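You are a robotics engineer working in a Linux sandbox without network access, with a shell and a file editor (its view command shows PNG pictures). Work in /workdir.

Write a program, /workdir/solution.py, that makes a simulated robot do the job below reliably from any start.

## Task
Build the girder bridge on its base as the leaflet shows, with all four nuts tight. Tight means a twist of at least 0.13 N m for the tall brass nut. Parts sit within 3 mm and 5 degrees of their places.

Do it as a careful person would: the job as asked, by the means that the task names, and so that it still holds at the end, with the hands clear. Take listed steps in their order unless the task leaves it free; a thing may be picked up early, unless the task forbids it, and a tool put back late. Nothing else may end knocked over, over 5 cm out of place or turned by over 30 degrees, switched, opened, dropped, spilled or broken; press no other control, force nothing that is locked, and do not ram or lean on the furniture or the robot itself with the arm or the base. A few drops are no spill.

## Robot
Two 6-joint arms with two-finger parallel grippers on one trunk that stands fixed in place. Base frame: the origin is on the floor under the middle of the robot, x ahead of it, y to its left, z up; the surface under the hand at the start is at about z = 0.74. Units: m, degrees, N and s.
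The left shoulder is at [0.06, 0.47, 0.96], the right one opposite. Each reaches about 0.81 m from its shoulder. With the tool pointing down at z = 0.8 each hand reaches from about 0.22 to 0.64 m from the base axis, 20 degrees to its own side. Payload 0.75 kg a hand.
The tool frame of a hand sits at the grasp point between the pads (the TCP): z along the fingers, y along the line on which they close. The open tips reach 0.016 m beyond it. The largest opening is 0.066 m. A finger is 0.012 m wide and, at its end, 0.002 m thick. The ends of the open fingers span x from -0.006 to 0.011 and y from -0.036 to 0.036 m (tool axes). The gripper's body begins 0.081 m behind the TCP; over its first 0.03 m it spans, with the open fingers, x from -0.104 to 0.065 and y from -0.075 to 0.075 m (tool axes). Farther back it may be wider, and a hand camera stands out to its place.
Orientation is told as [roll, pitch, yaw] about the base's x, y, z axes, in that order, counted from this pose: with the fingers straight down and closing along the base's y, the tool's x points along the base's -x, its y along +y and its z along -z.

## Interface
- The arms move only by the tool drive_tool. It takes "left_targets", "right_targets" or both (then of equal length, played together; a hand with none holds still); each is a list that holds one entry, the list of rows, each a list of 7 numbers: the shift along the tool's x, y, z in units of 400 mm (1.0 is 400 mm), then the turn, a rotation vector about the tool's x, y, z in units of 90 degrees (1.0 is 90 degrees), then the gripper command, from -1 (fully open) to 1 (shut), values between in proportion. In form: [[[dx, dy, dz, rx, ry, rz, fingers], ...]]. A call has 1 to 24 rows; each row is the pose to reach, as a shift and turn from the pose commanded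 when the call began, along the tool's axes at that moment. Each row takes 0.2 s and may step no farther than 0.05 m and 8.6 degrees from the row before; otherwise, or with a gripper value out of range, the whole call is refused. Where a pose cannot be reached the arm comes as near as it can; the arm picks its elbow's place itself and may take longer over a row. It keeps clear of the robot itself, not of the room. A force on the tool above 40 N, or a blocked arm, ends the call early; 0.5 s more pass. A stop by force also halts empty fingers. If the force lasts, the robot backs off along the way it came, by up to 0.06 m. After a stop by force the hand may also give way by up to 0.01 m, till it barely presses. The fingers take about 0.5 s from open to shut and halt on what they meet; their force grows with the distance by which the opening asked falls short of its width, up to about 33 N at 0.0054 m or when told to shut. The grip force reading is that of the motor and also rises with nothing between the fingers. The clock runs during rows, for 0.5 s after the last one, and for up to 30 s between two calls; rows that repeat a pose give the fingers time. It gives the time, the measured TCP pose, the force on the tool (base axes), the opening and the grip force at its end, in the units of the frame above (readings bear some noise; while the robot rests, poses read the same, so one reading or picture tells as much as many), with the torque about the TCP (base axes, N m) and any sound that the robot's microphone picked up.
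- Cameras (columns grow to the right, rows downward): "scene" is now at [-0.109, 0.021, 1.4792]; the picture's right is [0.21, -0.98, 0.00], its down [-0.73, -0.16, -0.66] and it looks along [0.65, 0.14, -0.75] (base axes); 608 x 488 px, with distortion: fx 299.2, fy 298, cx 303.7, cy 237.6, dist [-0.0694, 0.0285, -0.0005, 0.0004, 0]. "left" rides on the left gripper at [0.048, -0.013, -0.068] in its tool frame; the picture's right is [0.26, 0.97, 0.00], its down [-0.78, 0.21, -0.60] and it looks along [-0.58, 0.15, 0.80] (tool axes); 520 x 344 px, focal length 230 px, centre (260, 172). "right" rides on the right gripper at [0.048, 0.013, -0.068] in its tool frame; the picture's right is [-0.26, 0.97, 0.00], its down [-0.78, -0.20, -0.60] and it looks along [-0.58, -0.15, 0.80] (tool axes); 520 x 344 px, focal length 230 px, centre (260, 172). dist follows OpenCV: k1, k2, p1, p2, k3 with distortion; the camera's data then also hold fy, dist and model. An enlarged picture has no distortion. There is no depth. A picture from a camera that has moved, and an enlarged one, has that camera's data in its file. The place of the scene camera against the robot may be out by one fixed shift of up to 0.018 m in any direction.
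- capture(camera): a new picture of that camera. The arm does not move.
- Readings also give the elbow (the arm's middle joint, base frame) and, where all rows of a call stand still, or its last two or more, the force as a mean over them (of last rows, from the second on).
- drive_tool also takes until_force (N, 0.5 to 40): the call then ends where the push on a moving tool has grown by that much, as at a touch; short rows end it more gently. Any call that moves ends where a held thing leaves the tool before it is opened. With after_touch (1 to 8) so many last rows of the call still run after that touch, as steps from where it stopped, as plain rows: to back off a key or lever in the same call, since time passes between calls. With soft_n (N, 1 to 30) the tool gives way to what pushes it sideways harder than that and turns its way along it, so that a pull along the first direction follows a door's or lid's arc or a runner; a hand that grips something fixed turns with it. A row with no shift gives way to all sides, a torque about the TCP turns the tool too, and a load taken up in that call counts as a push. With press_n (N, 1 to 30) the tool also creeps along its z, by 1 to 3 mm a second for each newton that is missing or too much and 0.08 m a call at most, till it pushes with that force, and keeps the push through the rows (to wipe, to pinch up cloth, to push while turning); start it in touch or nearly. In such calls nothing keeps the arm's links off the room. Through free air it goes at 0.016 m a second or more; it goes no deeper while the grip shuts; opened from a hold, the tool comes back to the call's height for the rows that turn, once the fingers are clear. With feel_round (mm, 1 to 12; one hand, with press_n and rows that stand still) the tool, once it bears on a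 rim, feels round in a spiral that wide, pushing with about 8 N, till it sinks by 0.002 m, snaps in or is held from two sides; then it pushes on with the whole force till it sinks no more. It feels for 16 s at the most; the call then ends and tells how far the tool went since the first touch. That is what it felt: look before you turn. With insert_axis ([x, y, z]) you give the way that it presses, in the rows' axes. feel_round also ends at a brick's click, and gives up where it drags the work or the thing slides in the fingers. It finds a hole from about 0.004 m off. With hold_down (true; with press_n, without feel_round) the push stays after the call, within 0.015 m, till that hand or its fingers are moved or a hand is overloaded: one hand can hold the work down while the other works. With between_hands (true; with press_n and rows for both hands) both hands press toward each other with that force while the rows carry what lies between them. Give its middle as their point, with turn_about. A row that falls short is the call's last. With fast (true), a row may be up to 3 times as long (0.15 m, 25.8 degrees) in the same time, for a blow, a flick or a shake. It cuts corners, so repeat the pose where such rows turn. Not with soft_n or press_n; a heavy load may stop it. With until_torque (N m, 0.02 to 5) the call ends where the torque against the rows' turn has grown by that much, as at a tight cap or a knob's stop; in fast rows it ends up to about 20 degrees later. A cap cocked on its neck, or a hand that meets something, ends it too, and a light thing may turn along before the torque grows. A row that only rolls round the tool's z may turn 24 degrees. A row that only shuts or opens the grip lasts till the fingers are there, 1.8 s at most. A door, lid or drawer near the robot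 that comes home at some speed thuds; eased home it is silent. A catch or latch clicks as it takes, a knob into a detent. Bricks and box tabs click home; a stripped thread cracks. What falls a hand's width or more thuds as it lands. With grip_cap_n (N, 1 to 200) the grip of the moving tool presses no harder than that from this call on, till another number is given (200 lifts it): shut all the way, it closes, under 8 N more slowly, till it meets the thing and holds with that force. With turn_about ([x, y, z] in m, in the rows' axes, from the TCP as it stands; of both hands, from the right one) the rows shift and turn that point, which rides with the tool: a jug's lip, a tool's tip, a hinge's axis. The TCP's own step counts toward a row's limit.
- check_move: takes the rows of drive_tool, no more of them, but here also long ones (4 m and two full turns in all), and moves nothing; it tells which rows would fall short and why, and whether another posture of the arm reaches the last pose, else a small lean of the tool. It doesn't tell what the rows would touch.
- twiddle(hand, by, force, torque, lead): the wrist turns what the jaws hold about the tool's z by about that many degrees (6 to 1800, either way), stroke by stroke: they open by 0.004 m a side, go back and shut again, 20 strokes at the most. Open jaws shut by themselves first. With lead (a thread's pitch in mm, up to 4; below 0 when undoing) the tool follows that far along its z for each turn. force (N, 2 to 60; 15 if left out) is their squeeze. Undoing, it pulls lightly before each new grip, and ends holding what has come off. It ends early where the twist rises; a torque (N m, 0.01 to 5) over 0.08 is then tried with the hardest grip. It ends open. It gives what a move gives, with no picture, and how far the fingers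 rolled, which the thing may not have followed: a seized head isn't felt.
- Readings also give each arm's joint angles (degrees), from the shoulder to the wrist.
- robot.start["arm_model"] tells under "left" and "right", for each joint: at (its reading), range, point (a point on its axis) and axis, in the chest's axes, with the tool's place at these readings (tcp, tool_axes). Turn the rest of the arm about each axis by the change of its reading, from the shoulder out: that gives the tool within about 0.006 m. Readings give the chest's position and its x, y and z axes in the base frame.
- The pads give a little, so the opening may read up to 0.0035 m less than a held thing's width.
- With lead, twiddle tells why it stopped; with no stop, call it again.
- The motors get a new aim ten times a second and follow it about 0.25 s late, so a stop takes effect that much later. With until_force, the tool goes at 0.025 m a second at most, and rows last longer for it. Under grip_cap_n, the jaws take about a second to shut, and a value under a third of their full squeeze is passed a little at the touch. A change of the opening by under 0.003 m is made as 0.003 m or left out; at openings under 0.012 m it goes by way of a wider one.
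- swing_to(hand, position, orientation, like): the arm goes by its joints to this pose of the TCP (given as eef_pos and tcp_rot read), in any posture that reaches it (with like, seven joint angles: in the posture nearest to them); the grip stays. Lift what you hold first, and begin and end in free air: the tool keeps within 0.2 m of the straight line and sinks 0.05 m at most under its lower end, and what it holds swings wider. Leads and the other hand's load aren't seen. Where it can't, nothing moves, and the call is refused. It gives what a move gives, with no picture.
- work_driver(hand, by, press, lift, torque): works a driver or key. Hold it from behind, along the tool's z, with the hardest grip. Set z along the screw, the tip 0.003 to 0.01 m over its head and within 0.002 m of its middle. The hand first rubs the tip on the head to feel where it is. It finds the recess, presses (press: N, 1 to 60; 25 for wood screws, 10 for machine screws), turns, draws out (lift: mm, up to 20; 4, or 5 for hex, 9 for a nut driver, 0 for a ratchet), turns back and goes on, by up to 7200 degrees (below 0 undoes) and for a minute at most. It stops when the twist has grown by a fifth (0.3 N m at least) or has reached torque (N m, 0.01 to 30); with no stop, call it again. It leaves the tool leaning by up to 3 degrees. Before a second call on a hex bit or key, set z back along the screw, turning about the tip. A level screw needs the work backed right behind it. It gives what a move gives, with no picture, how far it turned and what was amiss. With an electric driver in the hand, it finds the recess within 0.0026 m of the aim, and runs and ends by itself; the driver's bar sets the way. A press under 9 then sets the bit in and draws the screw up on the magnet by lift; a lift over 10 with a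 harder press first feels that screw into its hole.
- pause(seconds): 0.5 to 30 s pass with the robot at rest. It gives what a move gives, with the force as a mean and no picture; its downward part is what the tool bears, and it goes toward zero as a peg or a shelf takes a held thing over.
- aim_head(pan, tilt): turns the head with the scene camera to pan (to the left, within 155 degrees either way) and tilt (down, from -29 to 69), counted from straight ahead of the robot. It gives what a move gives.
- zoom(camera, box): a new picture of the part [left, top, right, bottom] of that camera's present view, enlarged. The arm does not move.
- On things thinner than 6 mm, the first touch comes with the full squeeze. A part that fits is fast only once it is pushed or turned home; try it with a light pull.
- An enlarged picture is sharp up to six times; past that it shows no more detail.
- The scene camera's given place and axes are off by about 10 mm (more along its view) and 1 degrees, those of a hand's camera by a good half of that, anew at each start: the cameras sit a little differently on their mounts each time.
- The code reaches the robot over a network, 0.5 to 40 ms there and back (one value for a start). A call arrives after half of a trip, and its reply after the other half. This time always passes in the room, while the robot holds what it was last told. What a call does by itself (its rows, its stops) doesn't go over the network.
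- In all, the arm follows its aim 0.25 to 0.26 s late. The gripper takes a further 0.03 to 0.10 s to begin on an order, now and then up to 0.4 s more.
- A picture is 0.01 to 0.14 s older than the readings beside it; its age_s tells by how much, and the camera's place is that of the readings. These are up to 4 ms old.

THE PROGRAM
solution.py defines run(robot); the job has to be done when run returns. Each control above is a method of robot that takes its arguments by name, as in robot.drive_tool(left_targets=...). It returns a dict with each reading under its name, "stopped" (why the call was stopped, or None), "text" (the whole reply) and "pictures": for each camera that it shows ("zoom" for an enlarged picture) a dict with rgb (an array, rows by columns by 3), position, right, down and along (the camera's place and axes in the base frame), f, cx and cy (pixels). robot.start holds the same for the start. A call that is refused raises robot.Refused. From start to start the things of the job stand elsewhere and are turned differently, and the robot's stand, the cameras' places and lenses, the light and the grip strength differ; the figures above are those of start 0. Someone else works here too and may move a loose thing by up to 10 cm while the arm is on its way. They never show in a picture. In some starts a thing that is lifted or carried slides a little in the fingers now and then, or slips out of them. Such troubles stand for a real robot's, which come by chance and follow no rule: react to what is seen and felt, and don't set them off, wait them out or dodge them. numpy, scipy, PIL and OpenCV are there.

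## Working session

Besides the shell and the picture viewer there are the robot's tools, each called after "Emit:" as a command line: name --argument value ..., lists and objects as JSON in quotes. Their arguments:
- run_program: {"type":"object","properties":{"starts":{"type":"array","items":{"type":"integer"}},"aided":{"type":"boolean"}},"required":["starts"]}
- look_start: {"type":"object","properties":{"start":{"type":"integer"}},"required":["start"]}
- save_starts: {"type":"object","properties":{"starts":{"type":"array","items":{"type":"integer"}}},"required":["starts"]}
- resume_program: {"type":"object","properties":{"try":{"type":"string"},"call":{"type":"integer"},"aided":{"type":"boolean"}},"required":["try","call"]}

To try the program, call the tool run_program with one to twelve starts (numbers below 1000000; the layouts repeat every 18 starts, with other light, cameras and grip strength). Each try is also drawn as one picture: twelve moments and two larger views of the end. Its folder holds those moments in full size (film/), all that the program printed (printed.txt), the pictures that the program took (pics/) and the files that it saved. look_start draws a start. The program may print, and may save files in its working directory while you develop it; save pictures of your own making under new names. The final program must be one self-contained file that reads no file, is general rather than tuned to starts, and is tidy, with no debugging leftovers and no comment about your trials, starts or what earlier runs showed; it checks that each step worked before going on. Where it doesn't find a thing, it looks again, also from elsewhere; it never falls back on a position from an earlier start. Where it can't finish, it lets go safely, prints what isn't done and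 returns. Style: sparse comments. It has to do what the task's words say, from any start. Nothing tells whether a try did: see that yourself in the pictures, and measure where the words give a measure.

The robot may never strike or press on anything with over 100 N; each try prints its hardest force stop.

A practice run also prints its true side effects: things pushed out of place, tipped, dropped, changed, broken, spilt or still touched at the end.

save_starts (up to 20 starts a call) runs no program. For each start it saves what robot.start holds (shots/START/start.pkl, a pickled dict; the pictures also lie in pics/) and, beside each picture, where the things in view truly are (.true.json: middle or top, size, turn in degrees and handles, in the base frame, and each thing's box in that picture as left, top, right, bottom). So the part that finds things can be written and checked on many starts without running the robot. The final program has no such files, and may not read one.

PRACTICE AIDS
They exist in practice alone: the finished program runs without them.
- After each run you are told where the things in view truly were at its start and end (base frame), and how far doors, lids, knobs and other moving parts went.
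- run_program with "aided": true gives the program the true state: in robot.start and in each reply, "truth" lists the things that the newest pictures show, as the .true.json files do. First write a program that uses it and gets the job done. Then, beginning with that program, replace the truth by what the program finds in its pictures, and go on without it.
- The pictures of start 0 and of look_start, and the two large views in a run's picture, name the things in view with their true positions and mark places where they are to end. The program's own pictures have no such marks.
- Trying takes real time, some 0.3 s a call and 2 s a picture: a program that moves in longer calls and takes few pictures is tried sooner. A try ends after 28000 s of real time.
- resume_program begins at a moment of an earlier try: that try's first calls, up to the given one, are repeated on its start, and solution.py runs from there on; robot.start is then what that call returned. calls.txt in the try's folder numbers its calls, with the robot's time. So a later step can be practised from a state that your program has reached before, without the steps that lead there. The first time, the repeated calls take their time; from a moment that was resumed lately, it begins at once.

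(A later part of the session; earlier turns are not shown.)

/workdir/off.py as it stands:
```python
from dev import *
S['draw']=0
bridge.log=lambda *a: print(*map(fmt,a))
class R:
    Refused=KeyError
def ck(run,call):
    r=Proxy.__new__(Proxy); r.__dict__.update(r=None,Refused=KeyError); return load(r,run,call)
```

View /workdir/runs/050_start106/film.png

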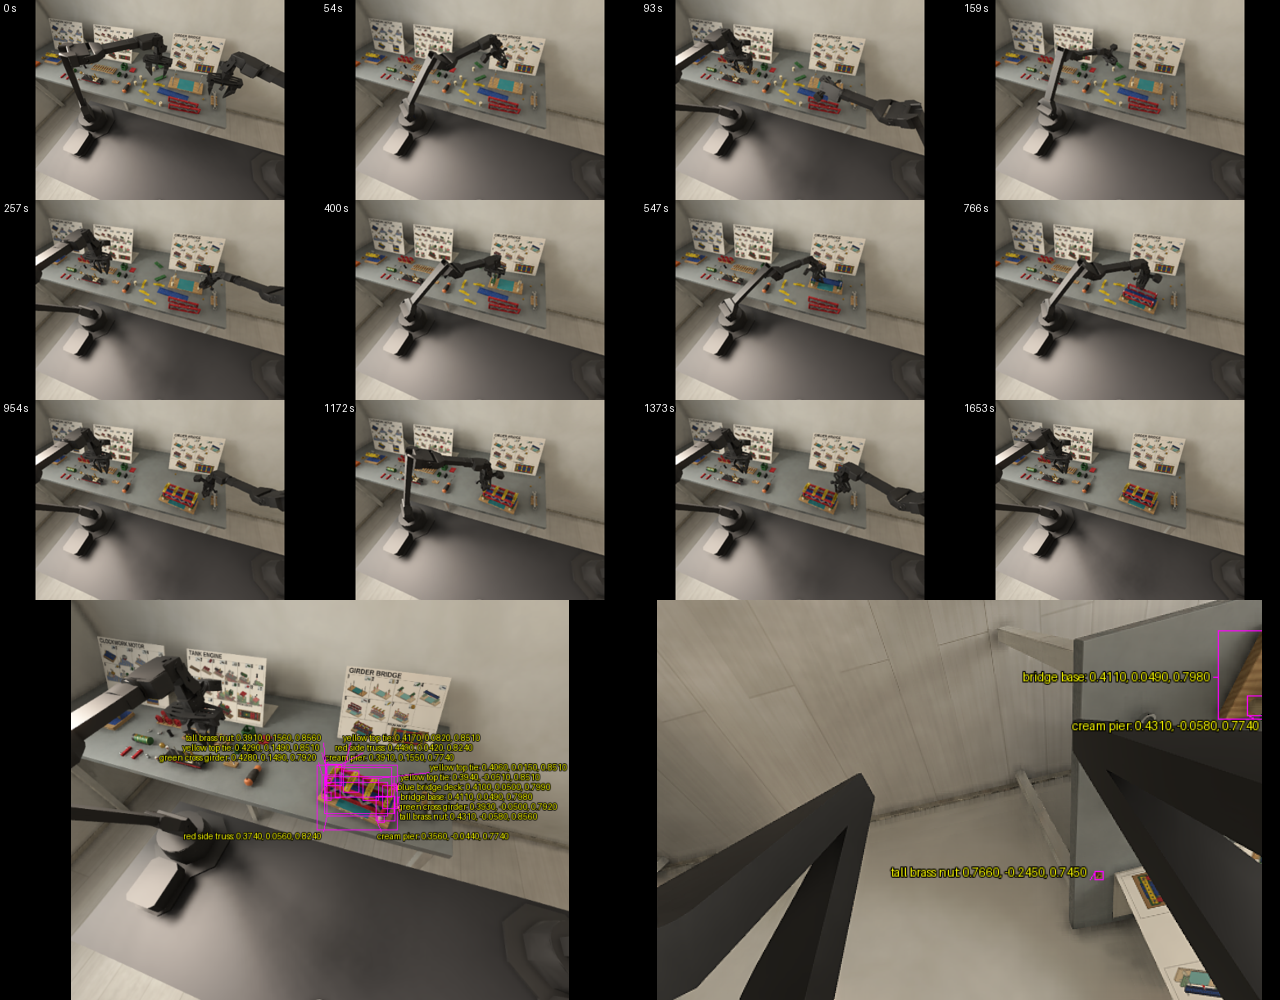

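```bash
cd /workdir && cmp solution.py solution_048.py && diff -rq src src_048; wc -l src/*.py; cat runs/050_start106/printed.txt | tail -30; cat t33.py
```

```text
   120 src/a_kin.py
   332 src/b_vision.py
   174 src/c_parts.py
   302 src/d_room.py
   413 src/e_arm.py
   382 src/f_plan.py
   388 src/g_hands.py
   275 src/h_job.py
  2386 total
Setback: the nut is not where it was.
Setback: there is no way to move a nut on.
Setback: there is no way to move a nut on.
Setback: there is no way to move a nut on.
Setback: there is no way to move a nut on.
Setback: there is no way to move a nut on.
Setback: there is no way to move a nut on.
Setback: there is no way to move a nut on.
Setback: there is no way to move a nut on.
Setback: there is no way to move a nut on.
Setback: there is no way to move a nut on.
Setback: there is no way to move a nut on.
Setback: there is no way to move a nut on.
Not done: 1 nut(s) not in place; 3 nut(s) not tight; the base not back in its place.
from off import *
import glob
NM={'bridge base':BASE,'cream pier':PIER,'green cross girder':GIRDER,'blue bridge deck':DECK,'red side truss':TRUSS,'yellow top tie':TIE,'tall brass nut':NUT}
def setup(s):
    r=R(); r.start=pickle.load(open(f'shots/{s%18}/start.pkl','rb')); job=Job(r); room=job.room
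    ts=[t for f in glob.glob(f'shots/{s%18}/pics/*.true.json') for t in json.load(open(f))['things'] if t['name'] in NM]
    seen=set()
    for t in ts:
        if tuple(t['centre']) in seen: continue
        seen.add(tuple(t['centre'])); k=NM[t['name']]; p=Part(k,flat(*t['centre'][:2],TABLE,t['yaw']*DEG))
        if k is BASE: room.base=p
        else: room.parts.append(p)
    X,Y,Z=np.meshgrid(*[np.arange(a,b,CELL) for a,b in AREA.T],LAYERS,indexing='ij'); b=room.base.at[:3,3]
    solid=((X>b[0]+0.15+0.47*np.maximum(Z-.02,0))&(np.abs(Y-b[1])<0.21)&(Z<0.26))|((np.abs(X-0.44)<0.09)&(np.abs(Y-b[1]+0.23)<0.015)&(Z<0.04))|((np.abs(X-0.45)<0.1)&(np.abs(Y-b[1]-0.45)<0.015)&(Z<0.04))
    room.clutter=np.float32(ndimage.distance_transform_edt(~solid,sampling=(CELL,CELL,LAYERS[1]))); room.floor=room.clutter[...,0]
    room.safe=ConvexHull(np.vstack([apply(t.at,t.kind.shape.corners*(0.9,1,1))[:,:2] for t in room.things()])).equations
    if os.environ.get('REAL'):
        run=sorted(glob.glob(f'runs/{os.environ["REAL"]}_start{s}'))[-1][5:]; calls=sorted(int(f[:-4]) for f in os.listdir(f'runs/{run}/ck') if f[0].isdigit())
        old=ck(run,calls[min(2,len(calls)-1)]); room.base.at=old.room.base.at; room.parts=[Part(p.kind,p.at) for p in old.room.parts]; room.safe=old.room.safe
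        if os.environ['REAL']>'034': room.clutter,room.floor=old.room.clutter,old.room.floor
        for a,o in zip(job.arms,old.arms): a.set_error(o.error)
    for a in job.arms: a.calibrated=True
    out=[]
    def carry(m):
        out.append(f"{m.part.kind.name[:2]}{'' if m.seat is not None else '~'}{m.arm.name[0]}{m.part.kind.leans[m.grip]:.0f}"+(f'({m.cost:.0f})' if m.cost>6 and m.seat is not None or m.pick.cost>3 else ''))
        m.part.at=m.put.at; m.part.seat=m.seat; m.part.tight=True
        if m.seat is not None: job.slides=0
    def drag(m):
        d=(m.put.at-m.pick.at)[:2,3]*1e3; out.append(f'DRAG{m.part.kind.name[0]}({d[0]:.0f},{d[1]:.0f})'); room.set_base(m.put.at@inv(m.pick.at)@room.base.at); return True
    def push(arm,touch,goal):
        d=(goal-room.base.at)[:2,3]*1e3; out.append(f'PUSH({d[0]:.0f},{d[1]:.0f})'); room.set_base(goal)
    def search(kind): raise Trouble('-')
    job.carry=carry; job.hands.drag=drag; job.hands.push=push; job.use=lambda a:a; job.survey=lambda:0; job.search=search; job.audit=lambda:setattr(job,'audited',True)
    return job,out
bridge.log=lambda *a:0
if __name__=='__main__':
  for s in map(int,sys.argv[1:]):
    job,out=setup(s); t=time.time(); b=job.room.base.at[:2,3]*1e3
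    try:
        for n in range(60):
            if not job.step(): break
    except Trouble as e: out.append(str(e).upper())
    print(s,b.round().astype(int),' '.join(out),f'{time.time()-t:.0f}s',flush=True)
```

```bash
cd /workdir && cat src/f_plan.py
```

```text
# ---------------------------------------------------------------- choosing grips and places to set things down

HOVER = 7 * MM
RELAY, SHOVES = 3, 8
FRONT = 0.42  # nearer the robot than this, a part that falls may bounce off the table
RIM = np.pad(BASE.shape.skin[BASE.shape.skin[:, 2] < 5 * MM], ((0, 0), (0, 1)))


class Hold:
    """A way to hold a part at a pose: how wide the fingers may open there, and how far above it they must let go."""

    def __init__(self, cost, at, opening, drop):
        self.cost, self.at, self.opening, self.drop = cost, at, opening, drop


class Move:
    def __init__(self, arm, part, grip, pick, put, seat=None):
        self.arm, self.part, self.grip, self.pick, self.put, self.seat = arm, part, grip, pick, put, seat
        self.cost, self.base = pick.cost + put.cost + part.kind.effort[grip], arm.room.base.at


Slide = namedtuple('Slide', 'goal move clearing')


def entry(kind, seat):
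    """How far above its seat a part's holes meet the tips that they go over."""
    tips = (TOP + 98.5) * MM if kind is TIE and abs(seat[0, 3]) < 0.05 else kind.tips
    return tips - seat[2, 3] - kind.holes[0, 2]


def way_out(T):
    """For each pose of the tool: the steepest way up that is square to the closing line, for a rise of 1."""
    way = (0, 0, 1) - T[..., :3, 1] * T[..., 2:3, 1].clip(-0.7, 0.7)
    return way / way[..., 2:]


class Planner:
    def __init__(self, room, arms):
        self.room, self.arms, self.failed = room, arms, []

    def reach(self, arm, kind, at, grips, rise, least_elbow):
        """The strain of holding a part at each pose, by grip and by turn of the part."""
        T = (at[..., None, :, :] @ kind.turns)[..., None, :, :, :] @ kind.grips[grips, None]
        return np.maximum(strain(arm.joints(T), least_elbow), strain(arm.joints(up(rise) @ T), least_elbow - 3)), T

    def holds(self, arm, kind, at, rise, but, grips, drops=(0,), least_elbow=30):
        """For each of these grips that works, the best way to hold a part at a pose."""
        grips, upright = np.array(grips, int), at[2, 2] > 0.99
        cost, T = self.reach(arm, kind, at, grips, rise, least_elbow)
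        g, turn = np.nonzero(np.isfinite(cost + kind.effort[grips, None]))
        best = {}
        for drop, spare in product(drops, (7, 4) if upright else (7, 4, 13)):
            extra = drop / 0.012 + (spare != 7) * 0.5
            worth = np.array([grips[a] not in best or best[grips[a]].cost > cost[a, b] + extra for a, b in zip(g, turn)], bool)
            if not worth.any():
                continue
            a, b = g[worth], turn[worth]
            opening = np.minimum(kind.widths[grips[a]] + 2 * spare * MM, OPEN)
            balls = place(gripper(opening), up(drop) @ T[a, b])
            fingers = self.room.gap(balls[:, :-len(BODY)], but, 7 * MM, clutter=False) / MM
            if not upright:  # the fingers must come down past the part itself, and shut on nothing else
                for height in (0, 0.005, 0.01, 0.016, 0.024):
                    tips = place(balls[:, TIPS], pose(p=height * way_out(T[a, b])))
                    fingers = np.min([fingers, kind.distance(apply(inv(at), tips[..., :3])).min(1) / MM + 1, self.room.gap(tips, but, 7 * MM, False) / MM], 0)
                shut = self.room.gap(place(gripper(kind.widths[grips[a]])[:, TIPS], T[a, b]), but, 6 * MM, False) / MM
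                fingers = np.minimum(fingers, 1.3 * shut)
            body = self.room.gap(balls[:, -len(BODY):], but, 20 * MM, clutter=False) / MM
            clutter = self.room.clutter_gap(balls).min(-1) / MM
            total = cost[a, b] + extra + np.square((7 - fingers) / 3.5) + ((20 - body) / 8) ** 3 + 4 * (clutter < 2) + (clutter < 8)
            for k in np.flatnonzero((fingers > 1.5) & (body > 4) & (clutter > -3) & ((balls[..., 2] - balls[..., 3]).min(-1) > TABLE + MM)):
                if grips[a[k]] not in best or total[k] < best[grips[a[k]]].cost:
                    best[grips[a[k]]] = Hold(total[k], at @ kind.turns[b[k]], opening[k], drop)
        return best

    def shun(self, arm, kind, holds, end):
        """Raises the cost of holds that are like those of moves which failed at this end ('pick' or 'put')."""
        for move, (grip, hold) in product(self.failed, holds.items()):
            if move.part.kind is kind and np.linalg.norm(apply(getattr(move, end).at - hold.at, kind.shape.middle)) < 0.015:
                hold.cost += 0.7 + 2 * (move.arm is arm and kind.styles[grip] == kind.styles[move.grip])
        return holds

    def picks(self, arm, part, anyhow=False):
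        """The holds for taking a part; one that lies, and is alike at both ends, may be stood on either."""
        ways, grips = part.at @ np.array(part.kind.ends), np.flatnonzero(part.kind.usual | anyhow)
        found = [item for at in ways[ways[:, 2, 2] > ways[:, 2, 2].max() - 0.5]
                 for item in self.holds(arm, part.kind, at, 0.04, [part], grips, least_elbow=20).items()]
        return self.shun(arm, part.kind, dict(sorted(found, key=lambda item: -item[1].cost)), 'pick')

    def puts(self, arm, kind, seat, but):
        drops = (0, 0.01, 0.02, 0.03) if kind is PIER else (0.007,) if kind is NUT else (0, 0.005)
        holds = self.holds(arm, kind, self.room.base.at @ seat, entry(kind, seat) + 0.02, but, np.flatnonzero(kind.firm), drops)
        return self.shun(arm, kind, holds, 'put')

    def to_seat(self, parts, seats):
        """The best next move that brings one of the parts to, or nearer to, one of the seats."""
        kind = parts[0].kind
        picks = {(arm, part): self.picks(arm, part) for arm in self.arms for part in parts}
        puts = {(arm, n): self.puts(arm, kind, seat, parts[:len(parts) == 1]) for arm in self.arms for n, seat in enumerate(seats)}
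        moves = [Move(arm, part, grip, picks[arm, part][grip], put, seats[n]) for (arm, n), holds in puts.items()
                 for part in parts for grip, put in holds.items() if grip in picks[arm, part]]
        best = min(moves, key=lambda move: move.cost, default=None)
        if best and best.cost < 7:
            return best
        onward = self.table(kind, [(arm, holds) for (arm, _), holds in puts.items()])
        for part in sorted(parts, key=lambda p: self.table(kind, [(arm, picks[arm, p]) for arm in self.arms]).min()):
            relay = self.aside(part, onward)
            if relay:
                return relay if best is None or relay.cost + RELAY < best.cost else best
        return best

    def table(self, kind, found):
        """The least cost by arm and grip, from (arm, holds) pairs."""
        cost = np.full((len(self.arms), len(kind.grips)), np.inf)
        for arm, holds in found:
            for grip, hold in holds.items():
                cost[self.arms.index(arm), grip] = min(cost[self.arms.index(arm), grip], hold.cost)
        return cost

    def spots(self, part, avoid=()):
        """Poses on the free table, or on the bare base, where a part can stand well clear of everything and of the zones to avoid."""
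        kind, room = part.kind, self.room
        yaws = np.arange(0, 2 * np.pi / len(kind.turns) - 0.01, 22.5 * DEG)
        x, y, yaw = np.array(list(product(np.arange(*AREA[:, 0], 0.015), np.arange(*AREA[:, 1], 0.02), yaws))).T
        at = flat(x, y, TABLE, yaw)
        foot = kind.shape.skin[kind.shape.skin[:, 2] < 2 * MM]
        ends = apply(at, foot[[foot[:, 0].argmin(), foot[:, 0].argmax()]].clip(-0.09, 0.09))
        at = at[(ends[..., :2] @ room.safe[:, :2].T + room.safe[:, 2] < 0).all((1, 2))]
        foot = np.c_[foot, np.zeros(len(foot))][::len(foot) // 16 + 1]
        balls = place(foot, at)
        at = at[(room.gap(balls, [part], clutter=False) > 0.016) & (room.floor_gap(balls).min(-1) > 0.012)]
        for zone in avoid:
            at = at[((place(foot, at)[..., :2] @ zone[:, :2].T + zone[:, 2]).max(-1) > 0.025).all(-1)]
        if kind in (PIER, GIRDER) and not avoid:
            x, y, yaw = np.array(list(product((-0.04, -0.02, 0, 0.02, 0.04), (-0.03, -0.015, 0, 0.015, 0.03), yaws))).T
            on_base = flat(x, y, TOP * MM, yaw)
            on_base = room.base.at @ on_base[np.abs(place(foot, on_base)[..., 1]).max(1) < 0.055]
            at = np.concatenate([at, on_base[room.gap(place(foot, up(0.02) @ on_base), [part], clutter=False) > 0.016]])
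        return at

    def aside(self, part, onward=None, avoid=()):
        """A move to a free spot from where the part gets on best, given the cost of its last move by arm and grip."""
        kind = part.kind
        picks = [self.picks(arm, part) for arm in self.arms]
        first = self.table(kind, zip(self.arms, picks)) + kind.effort
        last = kind.effort + (np.zeros_like(first) if onward is None else onward)
        spots = self.spots(part, avoid)
        if not (np.isfinite(first).any() and np.isfinite(last).any() and len(spots)):
            return None
        grips = set()
        for style, cost in product(np.unique(kind.styles[kind.usual]), (*first, *last, kind.effort)):
            alike = np.flatnonzero(kind.styles == style)
            grips.add(alike[(cost[alike] + 1e-3 * kind.effort[alike]).clip(0, 1e3).argmin()])
        grips = sorted(grips)
        first, last = first[:, grips], last[:, grips]
        there = np.array([[self.reach(arm, kind, spots, [grip], 0.04, 24)[0].min((1, 2)) for grip in grips] for arm in self.arms])
        way = 3 * np.linalg.norm(spots[:, :2, 3] - part.at[:2, 3], axis=1) + np.square(np.maximum(FRONT - spots[:, 0, 3], 0) / 0.08)
        checked, doubt = {}, np.zeros(len(spots))
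        for _ in range(80):
            rest = (there + last[..., None]).min((0, 1))
            hop = (there + doubt + rest).min(2) + kind.effort[grips] + 2 * RELAY
            total = first[..., None] + there + way + doubt + np.minimum(rest, (there + hop[..., None]).min((0, 1)))
            a, g, k = np.unravel_index(total.argmin(), total.shape)
            if not np.isfinite(total[a, g, k]):
                break
            if k in checked:
                move = Move(self.arms[a], part, grips[g], picks[a][grips[g]], checked[k][a][grips[g]])
                move.cost = total[a, g, k]
                return move
            checked[k] = [self.holds(arm, kind, spots[k], 0.04, [part], grips, least_elbow=24) for arm in self.arms]
            for (arm, holds), end in product(zip(self.arms, checked[k]), ('pick', 'put')):
                self.shun(arm, kind, holds, end)
            there[..., k] = self.table(kind, zip(self.arms, checked[k]))[:, grips]
            doubt += 0.15 + 0.3 * (np.linalg.norm(spots[:, :2, 3] - spots[k, :2, 3], axis=1) < 0.025)
            doubt[list(checked)] = 0
        return None

    def movable(self):
        return [part for part in self.room.loose() if any(self.picks(arm, part) for arm in self.arms)]

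    def clear(self, part, zone):
        """A move that takes a part out of a zone or, where there is no spot for it, takes a smaller one away to make room."""
        room, parts = self.room, self.room.parts
        move = self.aside(part, avoid=[zone])
        smaller = [] if move else [other for other in self.movable() if other.kind.shape.radius < part.kind.shape.radius]
        if smaller:
            room.parts = [other for other in parts if other not in smaller]
            move = self.aside(part, avoid=[zone])
            room.parts = parts
            if move:
                skin = apply(move.put.at, part.kind.shape.skin)
                return self.aside(min(smaller, key=lambda other: other.gap(skin)), avoid=[zone, ConvexHull(skin[:, :2]).equations])
        return move

    def rescue(self, parts):
        """A move that takes up one of the parts anyhow, to put it away as it then sits in the fingers."""
        moves = [Move(arm, part, grip, pick, pick) for part in parts for arm in self.arms for grip, pick in self.picks(arm, part, True).items()]
        moves = {(move.arm, move.part.kind.styles[move.grip]): move for move in sorted(moves, key=lambda move: -move.cost)}
        best = (np.inf, None)
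        for rank, move in enumerate(sorted(moves.values(), key=lambda move: move.cost)):
            kind = move.part.kind
            if move.pick.cost + 2 < best[0]:
                put = self.resting(move.arm, move.part, inv(kind.grips[move.grip]), kind.widths[move.grip], lying=rank < 8 or best[1] is None)
                best = min(best, (move.pick.cost + put.cost + rank / 10 if put else np.inf, move), key=lambda offer: offer[0])
        return best[1]

    def uncover(self, part):
        """A move that takes another loose part away from beside this one."""
        skin = apply(part.at, part.kind.shape.skin)
        gaps = {other: other.gap(skin) for other in self.room.loose() if other is not part}
        for other in sorted(gaps, key=gaps.get):
            move = gaps[other] < 0.025 and (self.clear(other, ConvexHull(skin[:, :2]).equations - (0, 0, 0.015)) or self.rescue([other]))
            if move:
                return move

    def resting(self, arm, part, grip, width, lying=True):
        """The best way to set a part down that sits in the fingers like this: upright, or else lying so that it can be taken anew."""
        kind, opening, at = part.kind, min(width + 0.012, OPEN), part.at
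        places = (self.spots(part)[:, None] @ kind.turns[::1 + 2 * kind.round]).reshape(-1, 4, 4)
        yaws = np.round(heading(places), 2)
        for rest, end in product(kind.rests[:1] + kind.tipped * bool(abs(grip[1, 1]) > 0.9) + kind.rests[1:] * lying, kind.ends):
            balls = place(gripper(min(opening, width + 8 * MM)), rest @ end @ inv(grip))
            if (balls[:, 2] - balls[:, 3]).min() < -MM:
                continue
            spots, offers = places @ rest @ end, {}
            tools = spots @ inv(grip)
            cost = strain(arm.joints(tools), 24) + strain(arm.joints(up(0.04) @ tools), 24) + 4 * (1 + tools[:, 2, 2])
            cost += 6 * np.linalg.norm(spots[:, :2, 3] - (0.42, 0.2 * arm.side), axis=1)
            for k in np.argsort(cost)[:min(np.isfinite(cost).sum(), 1500)]:
                balls = place(gripper(opening), tools[k])
                if yaws[k] not in offers and self.room.gap(balls, [part]) > 5 * MM and self.room.gap(balls[-len(BODY):], [part]) > 12 * MM:
                    part.at = spots[k]
                    offers[yaws[k]] = Hold(cost[k] + (rest[2, 2] < 0.3 and min(self.take_strain([part], True), 99)), spots[k], opening, 0)
            part.at = at
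            if offers:
                return min(offers.values(), key=lambda hold: hold.cost)

    def put_away(self, arm):
        """A move that sets the held part down on a free spot."""
        hold = self.resting(arm, arm.held, arm.grip, arm.width())
        if not hold:
            raise Trouble(f'there is no free spot for the {arm.held.kind.name}')
        log(' put away', hold.at[:3, 3] * 1e3, hold.at[2, 2], hold.cost)  #DEV
        return Move(arm, arm.held, 0, hold, hold)

    def as_held(self, move):
        """A move to a free spot, made to suit the way in which the part has come to sit in the fingers."""
        arm, kind = move.arm, move.part.kind
        if move.put is not move.pick:
            if len(kind.turns) > 2:
                move.put.at = flat(*move.put.at[:3, 3], heading(move.put.at @ kind.grips[move.grip] @ arm.grip))
            tool = move.put.at @ inv(arm.grip)
            if np.isfinite(strain(arm.joints(tool), 16)) and self.room.gap(place(BODY, tool), [move.part], clutter=False) > 3 * MM:
                return move
        return self.put_away(arm)

    def top_strain(self, bases, spare):
        """For each pose of the base: the strain of putting on the trusses, ties and nuts, with some reach to spare."""
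        cost = np.zeros(len(bases))
        for kind in (NUT, TRUSS, TIE):
            grips = np.flatnonzero(kind.firm & (kind.effort < 2.2) & (kind.leans % 15 == 0))
            for seat in kind.seats:
                k = np.flatnonzero(np.isfinite(cost))
                if len(k):
                    costs = [self.reach(arm, kind, flat(spare, -spare * arm.side, 0) @ bases[k] @ seat, grips, entry(kind, seat) + 0.02, 30)[0]
                             for arm in self.arms]
                    cost[k] += (np.min(costs, (0, 3)) + kind.effort[grips]).min(-1)
        return cost

    def slid(self, slides):
        base = self.room.base.at
        return flat(base[0, 3] + slides[..., 0], base[1, 3] + slides[..., 1], TABLE, heading(base) + slides[..., 2])

    def take_strain(self, parts, anyhow=False):
        """The least cost of taking one of these parts."""
        kind = parts[0].kind
        return (self.table(kind, [(arm, self.picks(arm, part, anyhow)) for arm in self.arms for part in parts]) + kind.effort).min()

    def end_strain(self, at):
        """How hard it is, with the finished bridge standing at a pose, to take the loose nuts and then to push it back."""
        room, base, parts = self.room, self.room.base.at, self.room.parts
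        nuts, bridge = room.loose(NUT), room.seated() + [Part(kind, at, seat=seat) for kind in (TRUSS, TIE) for seat in kind.seats]
        room.parts = bridge + nuts
        room.set_base(at)
        cost = sum(min(self.take_strain([nut]), 40) for nut in nuts)
        room.parts = bridge
        cost += 15 * (not self.can_shove(base))
        room.parts = parts
        room.set_base(base)
        return cost

    def station(self, askew):
        """A slide of the base that brings its top within reach, frees the nuts behind it and sets it fairly straight; None if there is no need."""
        base = self.room.base.at
        least = self.end_strain(up(-1) @ base)
        in_reach, straight = self.top_strain(base[None], 4 * MM)[0] < 10, abs(askew) < 17 * DEG
        if in_reach and straight and self.end_strain(base) < least + 6:
            return None
        slides = np.array(list(product(np.arange(-0.18, 0.001, 0.01), np.arange(-0.2, 0.201, 0.01), np.array((-12, 0, 12)) * DEG - askew)))
        slide = self.best_slide(slides, self.top_strain(self.slid(slides), 12 * MM), lambda at: max(self.end_strain(at) - least, 0))
        if slide is None and not in_reach:
            raise Trouble('the base cannot be brought within reach')
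        return slide if slide and np.linalg.norm((slide.goal - base)[:2, 3]) > 0.015 or not (in_reach and straight) else None

    def unblock(self, parts, seats, most):
        """A slide of the base after which one of the parts can be taken and seated, at a cost below `most`; or None."""
        room, base, kind = self.room, self.room.base.at, parts[0].kind
        slides = np.array(list(product((0.02, 0, -0.025, -0.05), (-0.12, -0.09, -0.07, -0.05, -0.035, 0, 0.035, 0.05, 0.07, 0.09, 0.12), (0,))))
        cost = []
        for at in self.slid(slides):
            room.set_base(at)
            puts = self.table(kind, [(arm, self.puts(arm, kind, seat, ())) for arm in self.arms for seat in seats])
            cost.append(self.take_strain(parts, parts[0].at[2, 2] < 0.9) + puts.min())
        room.set_base(base)
        cost = np.array(cost)
        return self.best_slide(slides, np.where(cost < min(most, cost[~slides.any(1)][0] - 3), cost, np.inf))

    def best_slide(self, slides, cost, more_cost=lambda at: 0):
        """Of these slides (x, y, yaw), the best that can be made, by a seated part as a handle or else by pushing."""
        room, base = self.room, self.room.base.at
        cost = cost + 50 * np.hypot(slides[:, 0], 1.5 * slides[:, 1]) + 8 * np.abs(slides[:, 2])
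        handles = [(arm, part, grip, pick) for part in room.seated() if part.kind in (PIER, GIRDER, DECK) and len(room.seated()) < 8
                   for arm in self.arms for grip, pick in self.picks(arm, part).items() if part.kind.firm[grip]]
        movable, stuck, best = self.movable(), [], (np.inf, None)
        for k in np.argsort(cost)[:400]:
            if cost[k] >= best[0]:
                break
            goal = self.slid(slides[k])
            swept = place(RIM, self.slid(np.outer(np.linspace(0.3, 1, 8) ** 2, slides[k]))).reshape(-1, 4)
            blockers = [part for part in room.loose() if part.gap(swept[:, :3]) < min(0.014, part.gap(apply(base, RIM[:, :3])) - MM)]
            total = cost[k] + 3 * len(blockers) + 600 * max(0.015 - room.floor_gap(swept).min(), 0)
            if total < best[0] and all(part in movable and stuck.count(part) < 4 for part in blockers):
                moves = [Move(arm, part, grip, pick, Hold(0, goal @ inv(base) @ pick.at, pick.opening, 0)) for arm, part, grip, pick in handles]
                for move in moves:
                    move.cost += strain(move.arm.joints(move.put.at @ move.part.kind.grips[move.grip]))
                    move.cost += {DECK: 0, GIRDER: 8, PIER: 8 + 1e3 * max(np.hypot(*slides[k, :2]) - 0.06, 0)}[move.part.kind]
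                move = min((move for move in moves if move.cost < 35), key=lambda m: m.cost, default=None)
                total += move.cost / 4 if move else 9
                total += more_cost(goal) if total < best[0] else 0
                if total < best[0] and (move or self.can_shove(goal)):
                    clearing = [self.clear(part, ConvexHull(swept[:, :2]).equations) for part in blockers]
                    stuck += [part for part, way in zip(blockers, clearing) if not way]
                    total += sum(4 * (way.part is not part) if way else np.inf for part, way in zip(blockers, clearing))
                    if total < best[0]:
                        best = total, Slide(goal, move, min(clearing, key=lambda way: way.cost, default=None))
        return best[1]

    def can_shove(self, goal):
        """Whether a few pushes bring the base to a pose."""
        room, base = self.room, self.room.base.at
        for _ in range(SHOVES):
            shove = self.shove(goal)
            if not shove:
                break
            room.set_base(shove[2])
        short = np.linalg.norm((goal - room.base.at)[:2, 3])
        room.set_base(base)
        return short < 0.019

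    def shove(self, home):
        """The best push of the base toward a pose: the arm, the tool's pose on the base, and where the base goes; or None."""
        room, base = self.room, self.room.base.at
        way, turn = (home - base)[:2, 3], np.clip(heading(inv(base) @ home), -6 * DEG, 6 * DEG)
        best = (np.inf, None)
        for side, length in product(range(4), (0.02, 0.035, 0.05, 0.07)):
            face = flat(0, 0, 0, side * np.pi / 2) @ flat(-BASE.shape.high[side % 2], 0, 10.5 * MM)
            shift = length * (base @ face)[:2, 0]
            gain = np.linalg.norm(way) - np.linalg.norm(way - shift)
            t = np.linspace(0, 1, 5)
            path = flat(*(base[:2, 3] + np.outer(t, shift)).T, TABLE, heading(base) + t * turn)
            cost = -200 * gain + 600 * max(0.01 - room.floor_gap(place(RIM, path[1:])).min(), 0)
            for arm, lean, roll in product(self.arms, (25, 35), (0, 1)) if gain > 4 * MM else ():
                R = spin(1, -lean * DEG) @ DOWN @ spin(2, roll * np.pi)
                touch = face @ pose(R, -R @ (FINGER[0, 1 + roll] * MM, 0, PAD[2]))
                total = cost + strain(arm.joints(np.array([path @ touch, up(0.04) @ path @ touch]))).max() + lean / 25
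                if total < best[0]:
                    hand = place(gripper(OPEN), base @ touch)
                    behind = hand - np.r_[0.02 * shift / length, 0, 0]
                    if room.gap(hand, [room.base], clutter=False) > 4 * MM and room.gap(behind) > 4 * MM:
                        best = total, (arm, touch, path[-1])
        return best[1]
```

```bash
cd /workdir && cat src/h_job.py
```

```text
# ---------------------------------------------------------------- the job

class Job:
    def __init__(self, robot):
        self.robot, self.room = robot, Room()
        self.arms = [Arm(robot, self.room, name) for name in ('left', 'right')]
        self.scene = Scene(robot)
        self.planner, self.hands = Planner(self.room, self.arms), Hands(self.room, self.scene)
        self.home, self.slides, self.pushes, self.audited = None, 0, 0, False

    def missing(self, kind):
        return len(kind.seats) - sum(part.kind is kind for part in self.room.parts)

    def open_seats(self, kind):
        taken = [part.seat for part in self.room.seated() if part.kind is kind]
        return [seat for seat in kind.seats if not any(np.allclose(other[:2, 3], seat[:2, 3], atol=5 * MM) for other in taken)]

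    def due(self):
        return next((kind for kind in KIT if self.open_seats(kind)), None)

    def slack_nuts(self):
        return [part for part in self.room.seated() if part.kind is NUT and not part.tight]

    def astray(self):
        """How far the base is from where it stood before it was drawn near."""
        return 0 if self.home is None else np.linalg.norm((self.home - self.room.base.at)[:2, 3])

    def askew(self):
        """By how much the base has turned since then."""
        return 0 if self.home is None else heading(inv(self.home) @ self.room.base.at)

    def undone(self):
        """What is still to do, in words."""
        left = [f'{len(self.open_seats(kind))} {kind.name}(s) not in place' for kind in KIT if self.open_seats(kind)]
        left += [f'{len(self.slack_nuts())} nut(s) not tight'] * bool(self.slack_nuts())
        return left + ['the base not back in its place'] * bool(self.astray() > 0.04 or abs(self.askew()) > 27 * DEG)

    def use(self, arm):
        for other in self.arms:
            if other is not arm:
                other.park()
        return arm

    def survey(self):
        """Finds the base, the loose parts and the clutter afresh; parts that are out of sight keep their places."""
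        room, first = self.room, self.scene.cam is None
        for arm in self.arms:
            arm.park()
        pic = self.scene.panorama()
        cam = room.find_base(pic, pic.told if first else self.scene.cam)
        before = [part for part in room.loose() if not (part.hidden or any(part is arm.held for arm in self.arms) or room.unmoved(pic, cam, part))]
        room.parts, due = [part for part in room.parts if part not in before], self.due()
        for seat in self.open_seats(due) if due and not first else ():
            if self.missing(due):
                room.find_on_pins(pic, cam, due, seat)
        for kind in (TRUSS, DECK, GIRDER, TIE, PIER, NUT):
            room.find_parts(pic, cam, kind, self.missing(kind), fallen=not first)
        for part in before:
            if self.missing(part.kind) > 0 and all(np.linalg.norm(part.middle() - other.middle()) > 0.015 for other in room.parts):
                room.parts.append(part)
        if first:
            cam = self.scene.cam = room.refine(pic, cam)
            room.note_decoys(pic, cam)
        room.map_clutter(pic, cam)
        for kind in filter(self.missing, KIT):
            room.find_trace(pic, cam, kind)
        if not (any(part.perched for part in room.loose()) or any(map(self.missing, (GIRDER, DECK, TRUSS, TIE)))):
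            room.doubt_seated(pic, cam)
        log('survey', room.base.at[:2, 3] * 1e3, heading(room.base.at) / DEG, 'missing', [self.missing(k) for k in KIT])  #DEV

    def spot_parts(self, pic, fallen=False):
        for kind in KIT:
            for part in self.room.find_parts(pic, pic.cam, kind, self.missing(kind), fallen):
                part.hidden = True

    def calibrate(self, arm):
        self.use(arm).set_fingers(OPEN)
        for pic in arm.calibrate():
            self.spot_parts(pic)
        log('calibrated', np.round(arm.error[:6] / DEG, 1).tolist(), arm.error[6:12], arm.error[12:], 'missing', [self.missing(k) for k in KIT])  #DEV

    def visit(self, spot, distances=(0.24, 0.32), earlier=()):
        """Brings a hand's camera to where it sees a spot, from another side than earlier pictures did; gives that arm, if any can."""
        def cost(arm, q):
            return strain(q) - 25 * min([0.16] + [np.linalg.norm((arm.tool(q) @ arm.mount - pic.cam)[:2, 3]) for pic in earlier])

        offers = [(cost(arm, q), arm, q) for arm in self.arms for q in arm.viewpoints([spot], distances, (10, 30, 50))]
        if offers:
            _, arm, q = min(offers, key=lambda offer: offer[0])
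            self.use(arm).travel(q, OPEN)
            arm.drive([arm.aim])
            return arm

    def search(self, kind):
        """Looks over the table from the hands, round the base first, till a part of this kind turns up."""
        around = [(0.1, -0.1), (0.1, 0.1), (0, -0.22), (0, 0.22), (-0.13, -0.1), (-0.13, 0.1), (0.15, 0.35), (-0.12, 0.35), (-0.12, -0.33)]
        for x, y in around:
            arm = self.visit(self.room.base.at[:3, 3] + (x, y, 0))
            if arm:
                self.spot_parts(arm.mask(arm.look()), True)
                if self.room.loose(kind):
                    return
        self.room.phantoms.clear()
        raise Trouble(f'no {kind.name} is to be found')

    def verify(self, part, seat):
        """Has a close look at a part that seems to be in a seat."""
        arm = self.visit(part.middle(), (0.16, 0.22, 0.3))
        if arm:
            self.hands.check(arm, part, seat)
        part.near = None

    def examine(self, part):
        """Looks from several sides at how a part lies."""
        room, part.vague = self.room, False
        half = part.kind.shape.radius + (0.04 if part.perched else 0.01)
        points = part.middle() + half * np.vstack([np.eye(3), -np.eye(3)])
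        self.use(None)
        pictures = [self.scene.look(points)]
        for _ in range(3):
            arm = self.visit(part.middle(), (0.18, 0.24, 0.3), pictures[1:])
            pictures += [arm.mask(arm.look(points))] if arm else []
        room.parts.remove(part)
        found = room.find_anyhow(pictures, part)
        room.parts.append(found or part)
        if found:
            found.hidden = True
            self.survey()
        elif part.perched:
            room.forget(part)

    def carry(self, move):
        log(describe(move))  #DEV
        if move.part.kind is TIE and any(move.part.gap(part.at[None, :3, 3]) < 6 * MM for part in self.room.seated() if part.kind is NUT):
            raise Trouble('a tie is out of place under a nut')
        self.use(move.arm)
        self.planner.failed.append(move)
        self.audited = False
        if self.hands.grasp(move):
            self.hands.lift(move.arm, move.part)
            if move.seat is None:
                self.hands.set_down(self.planner.as_held(move))
            elif move.part.kind is NUT:
                self.hands.start_nut(move)
            else:
                self.hands.seat(move)
        elif move.seat is not None and np.linalg.norm(move.part.middle() - apply(self.room.base.at @ move.seat, move.part.kind.shape.middle)) < 3 * MM:
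            move.part.at, move.part.near = self.room.base.at @ move.seat, move.seat
        self.planner.failed.pop()

    def fetch(self, kind):
        """Brings a part to its seat, or a step nearer; what lies on the base or on other things goes first."""
        planner, room, seats = self.planner, self.room, self.open_seats(kind)
        strays = [part for part in room.loose() if part.perched or room.support(part.middle()) > TABLE]
        parts = sorted(strays, key=lambda part: -part.middle()[2])[:1] or room.loose(kind)
        if not parts:
            return self.search(kind)
        move = planner.to_seat(parts, seats) if parts[0].kind is kind else planner.aside(parts[0])
        move = move or planner.rescue([part for part in parts if part.perched or part.at[2, 2] < 0.9])
        awkward = move.pick.cost + min(move.part.kind.effort[move.grip], 7) if move else np.inf
        slide = awkward > 9 and self.slides < (1 if move else 4) and not strays and planner.unblock(parts, seats, awkward - 4)
        if slide:
            return self.slide_base(slide)
        move = move or planner.uncover(parts[0]) or planner.rescue(parts)
        if not move:
            parts[0].vague = True
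            raise Trouble(f'there is no way to move a {parts[0].kind.name} on')
        self.carry(move)

    def slide_base(self, slide):
        """Clears a part out of the base's way or, once that is free, slides the base."""
        log('slide', (slide.goal - self.room.base.at)[:2, 3] * 1e3, slide.move and describe(slide.move), slide.clearing and slide.clearing.part.kind.name)  #DEV
        if slide.clearing:
            return self.carry(slide.clearing)
        self.home = self.room.base.at if self.home is None else self.home
        self.slides += 1
        if slide.move:
            self.use(slide.move.arm)
            self.hands.drag(slide.move)
        else:
            for _ in range(SHOVES):
                self.push(slide.goal)

    def push(self, goal):
        shove = self.planner.shove(goal)
        if shove:
            log('PUSH', shove[0].name, self.room.base.at[:2, 3] * 1e3, shove[2][:2, 3] * 1e3, self.home[:2, 3] * 1e3, heading(inv(self.room.base.at) @ self.home) / DEG)  #DEV
            self.use(shove[0])
            self.hands.push(*shove)

    def run_down(self, nut):
        arm = min(self.arms, key=lambda a: self.planner.reach(a, NUT, nut.at, [TURNING], 0.02, 24)[0].min())
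        self.hands.turn_nut(self.use(arm), nut)

    def audit(self):
        """Has a last look at the ties, which the work on the nuts may have shifted."""
        for part in self.room.seated():
            if part.kind is TIE:
                self.verify(part, part.seat)
        self.audited = True

    def push_back(self):
        if not self.pushes:
            self.survey()
        self.pushes += 1
        self.push(self.home)

    def step(self):
        """Does the next thing; False when nothing is left."""
        kind = self.due()
        uncalibrated = [arm for arm in self.arms if not arm.calibrated]
        doubtful = next((part for part in self.room.loose() if part.vague or part.near is not None), None)
        # every nut gets a few turns before any is run down, so that no tie can tip off its other rod
        slack = [nut for nut in self.slack_nuts() if kind is None or nut.clearance() > 5 * MM]
        if uncalibrated:
            self.calibrate(uncalibrated[0])
        elif doubtful:
            self.examine(doubtful) if doubtful.vague else self.verify(doubtful, doubtful.near)
        elif slack:
            self.run_down(slack[0])
        elif kind:
            slide = kind is TRUSS and len(self.open_seats(TRUSS)) == 2 and self.slides < 4 and self.planner.station(self.askew())
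            self.slide_base(slide) if slide else self.fetch(kind)
        elif not self.audited:
            self.audit()
        elif self.astray() > 0.025 and self.pushes < SHOVES:
            self.push_back()
        else:
            return False
        return True

    def empty_hands(self, blindly):
        for arm in self.arms:
            if arm.held:
                self.hands.set_down(self.planner.put_away(self.use(arm)), blindly)

    def recover(self, setbacks):
        for arm in self.arms:
            self.hands.let_go(arm)
        self.survey()
        self.empty_hands(setbacks > 1)

    def build(self):
        """Works step by step for as long as that gets it on; after a setback it looks at everything afresh and empties its hands."""
        unsure, setbacks, steps, furthest = True, 0, 0, 0
        while setbacks < 12 and steps < 50:
            try:
                if unsure:
                    self.recover(setbacks)
                    unsure = False
                elif not self.step():
                    break
            except Exception as trouble:
                print(f'Setback: {trouble}.')
                log('TROUBLE', trouble, traceback.format_exc().split('  File')[-2].split('\n')[0][-30:] if isinstance(trouble, Trouble) else traceback.format_exc())  #DEV
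                setbacks, unsure = setbacks + 1, True
            steps, progress = steps + 1, sum(1 + part.tight for part in self.room.seated())
            if progress > furthest:
                setbacks, steps, self.slides, furthest = 0, 0, 0, progress
            save(self)  #DEV

    def finish(self):
        for action in [lambda arm=arm: self.hands.let_go(arm) for arm in self.arms] + [lambda: self.empty_hands(True)] + [arm.park for arm in self.arms]:
            try:
                action()
            except Exception as trouble:
                print(f'Setback: {trouble}.')
        left = self.undone()
        print('Not done: ' + '; '.join(left) + '.' if left else 'The bridge is built and its four nuts are tight.')


def run(robot):
    job = Job(robot)
    job.build()
    job.finish()
```

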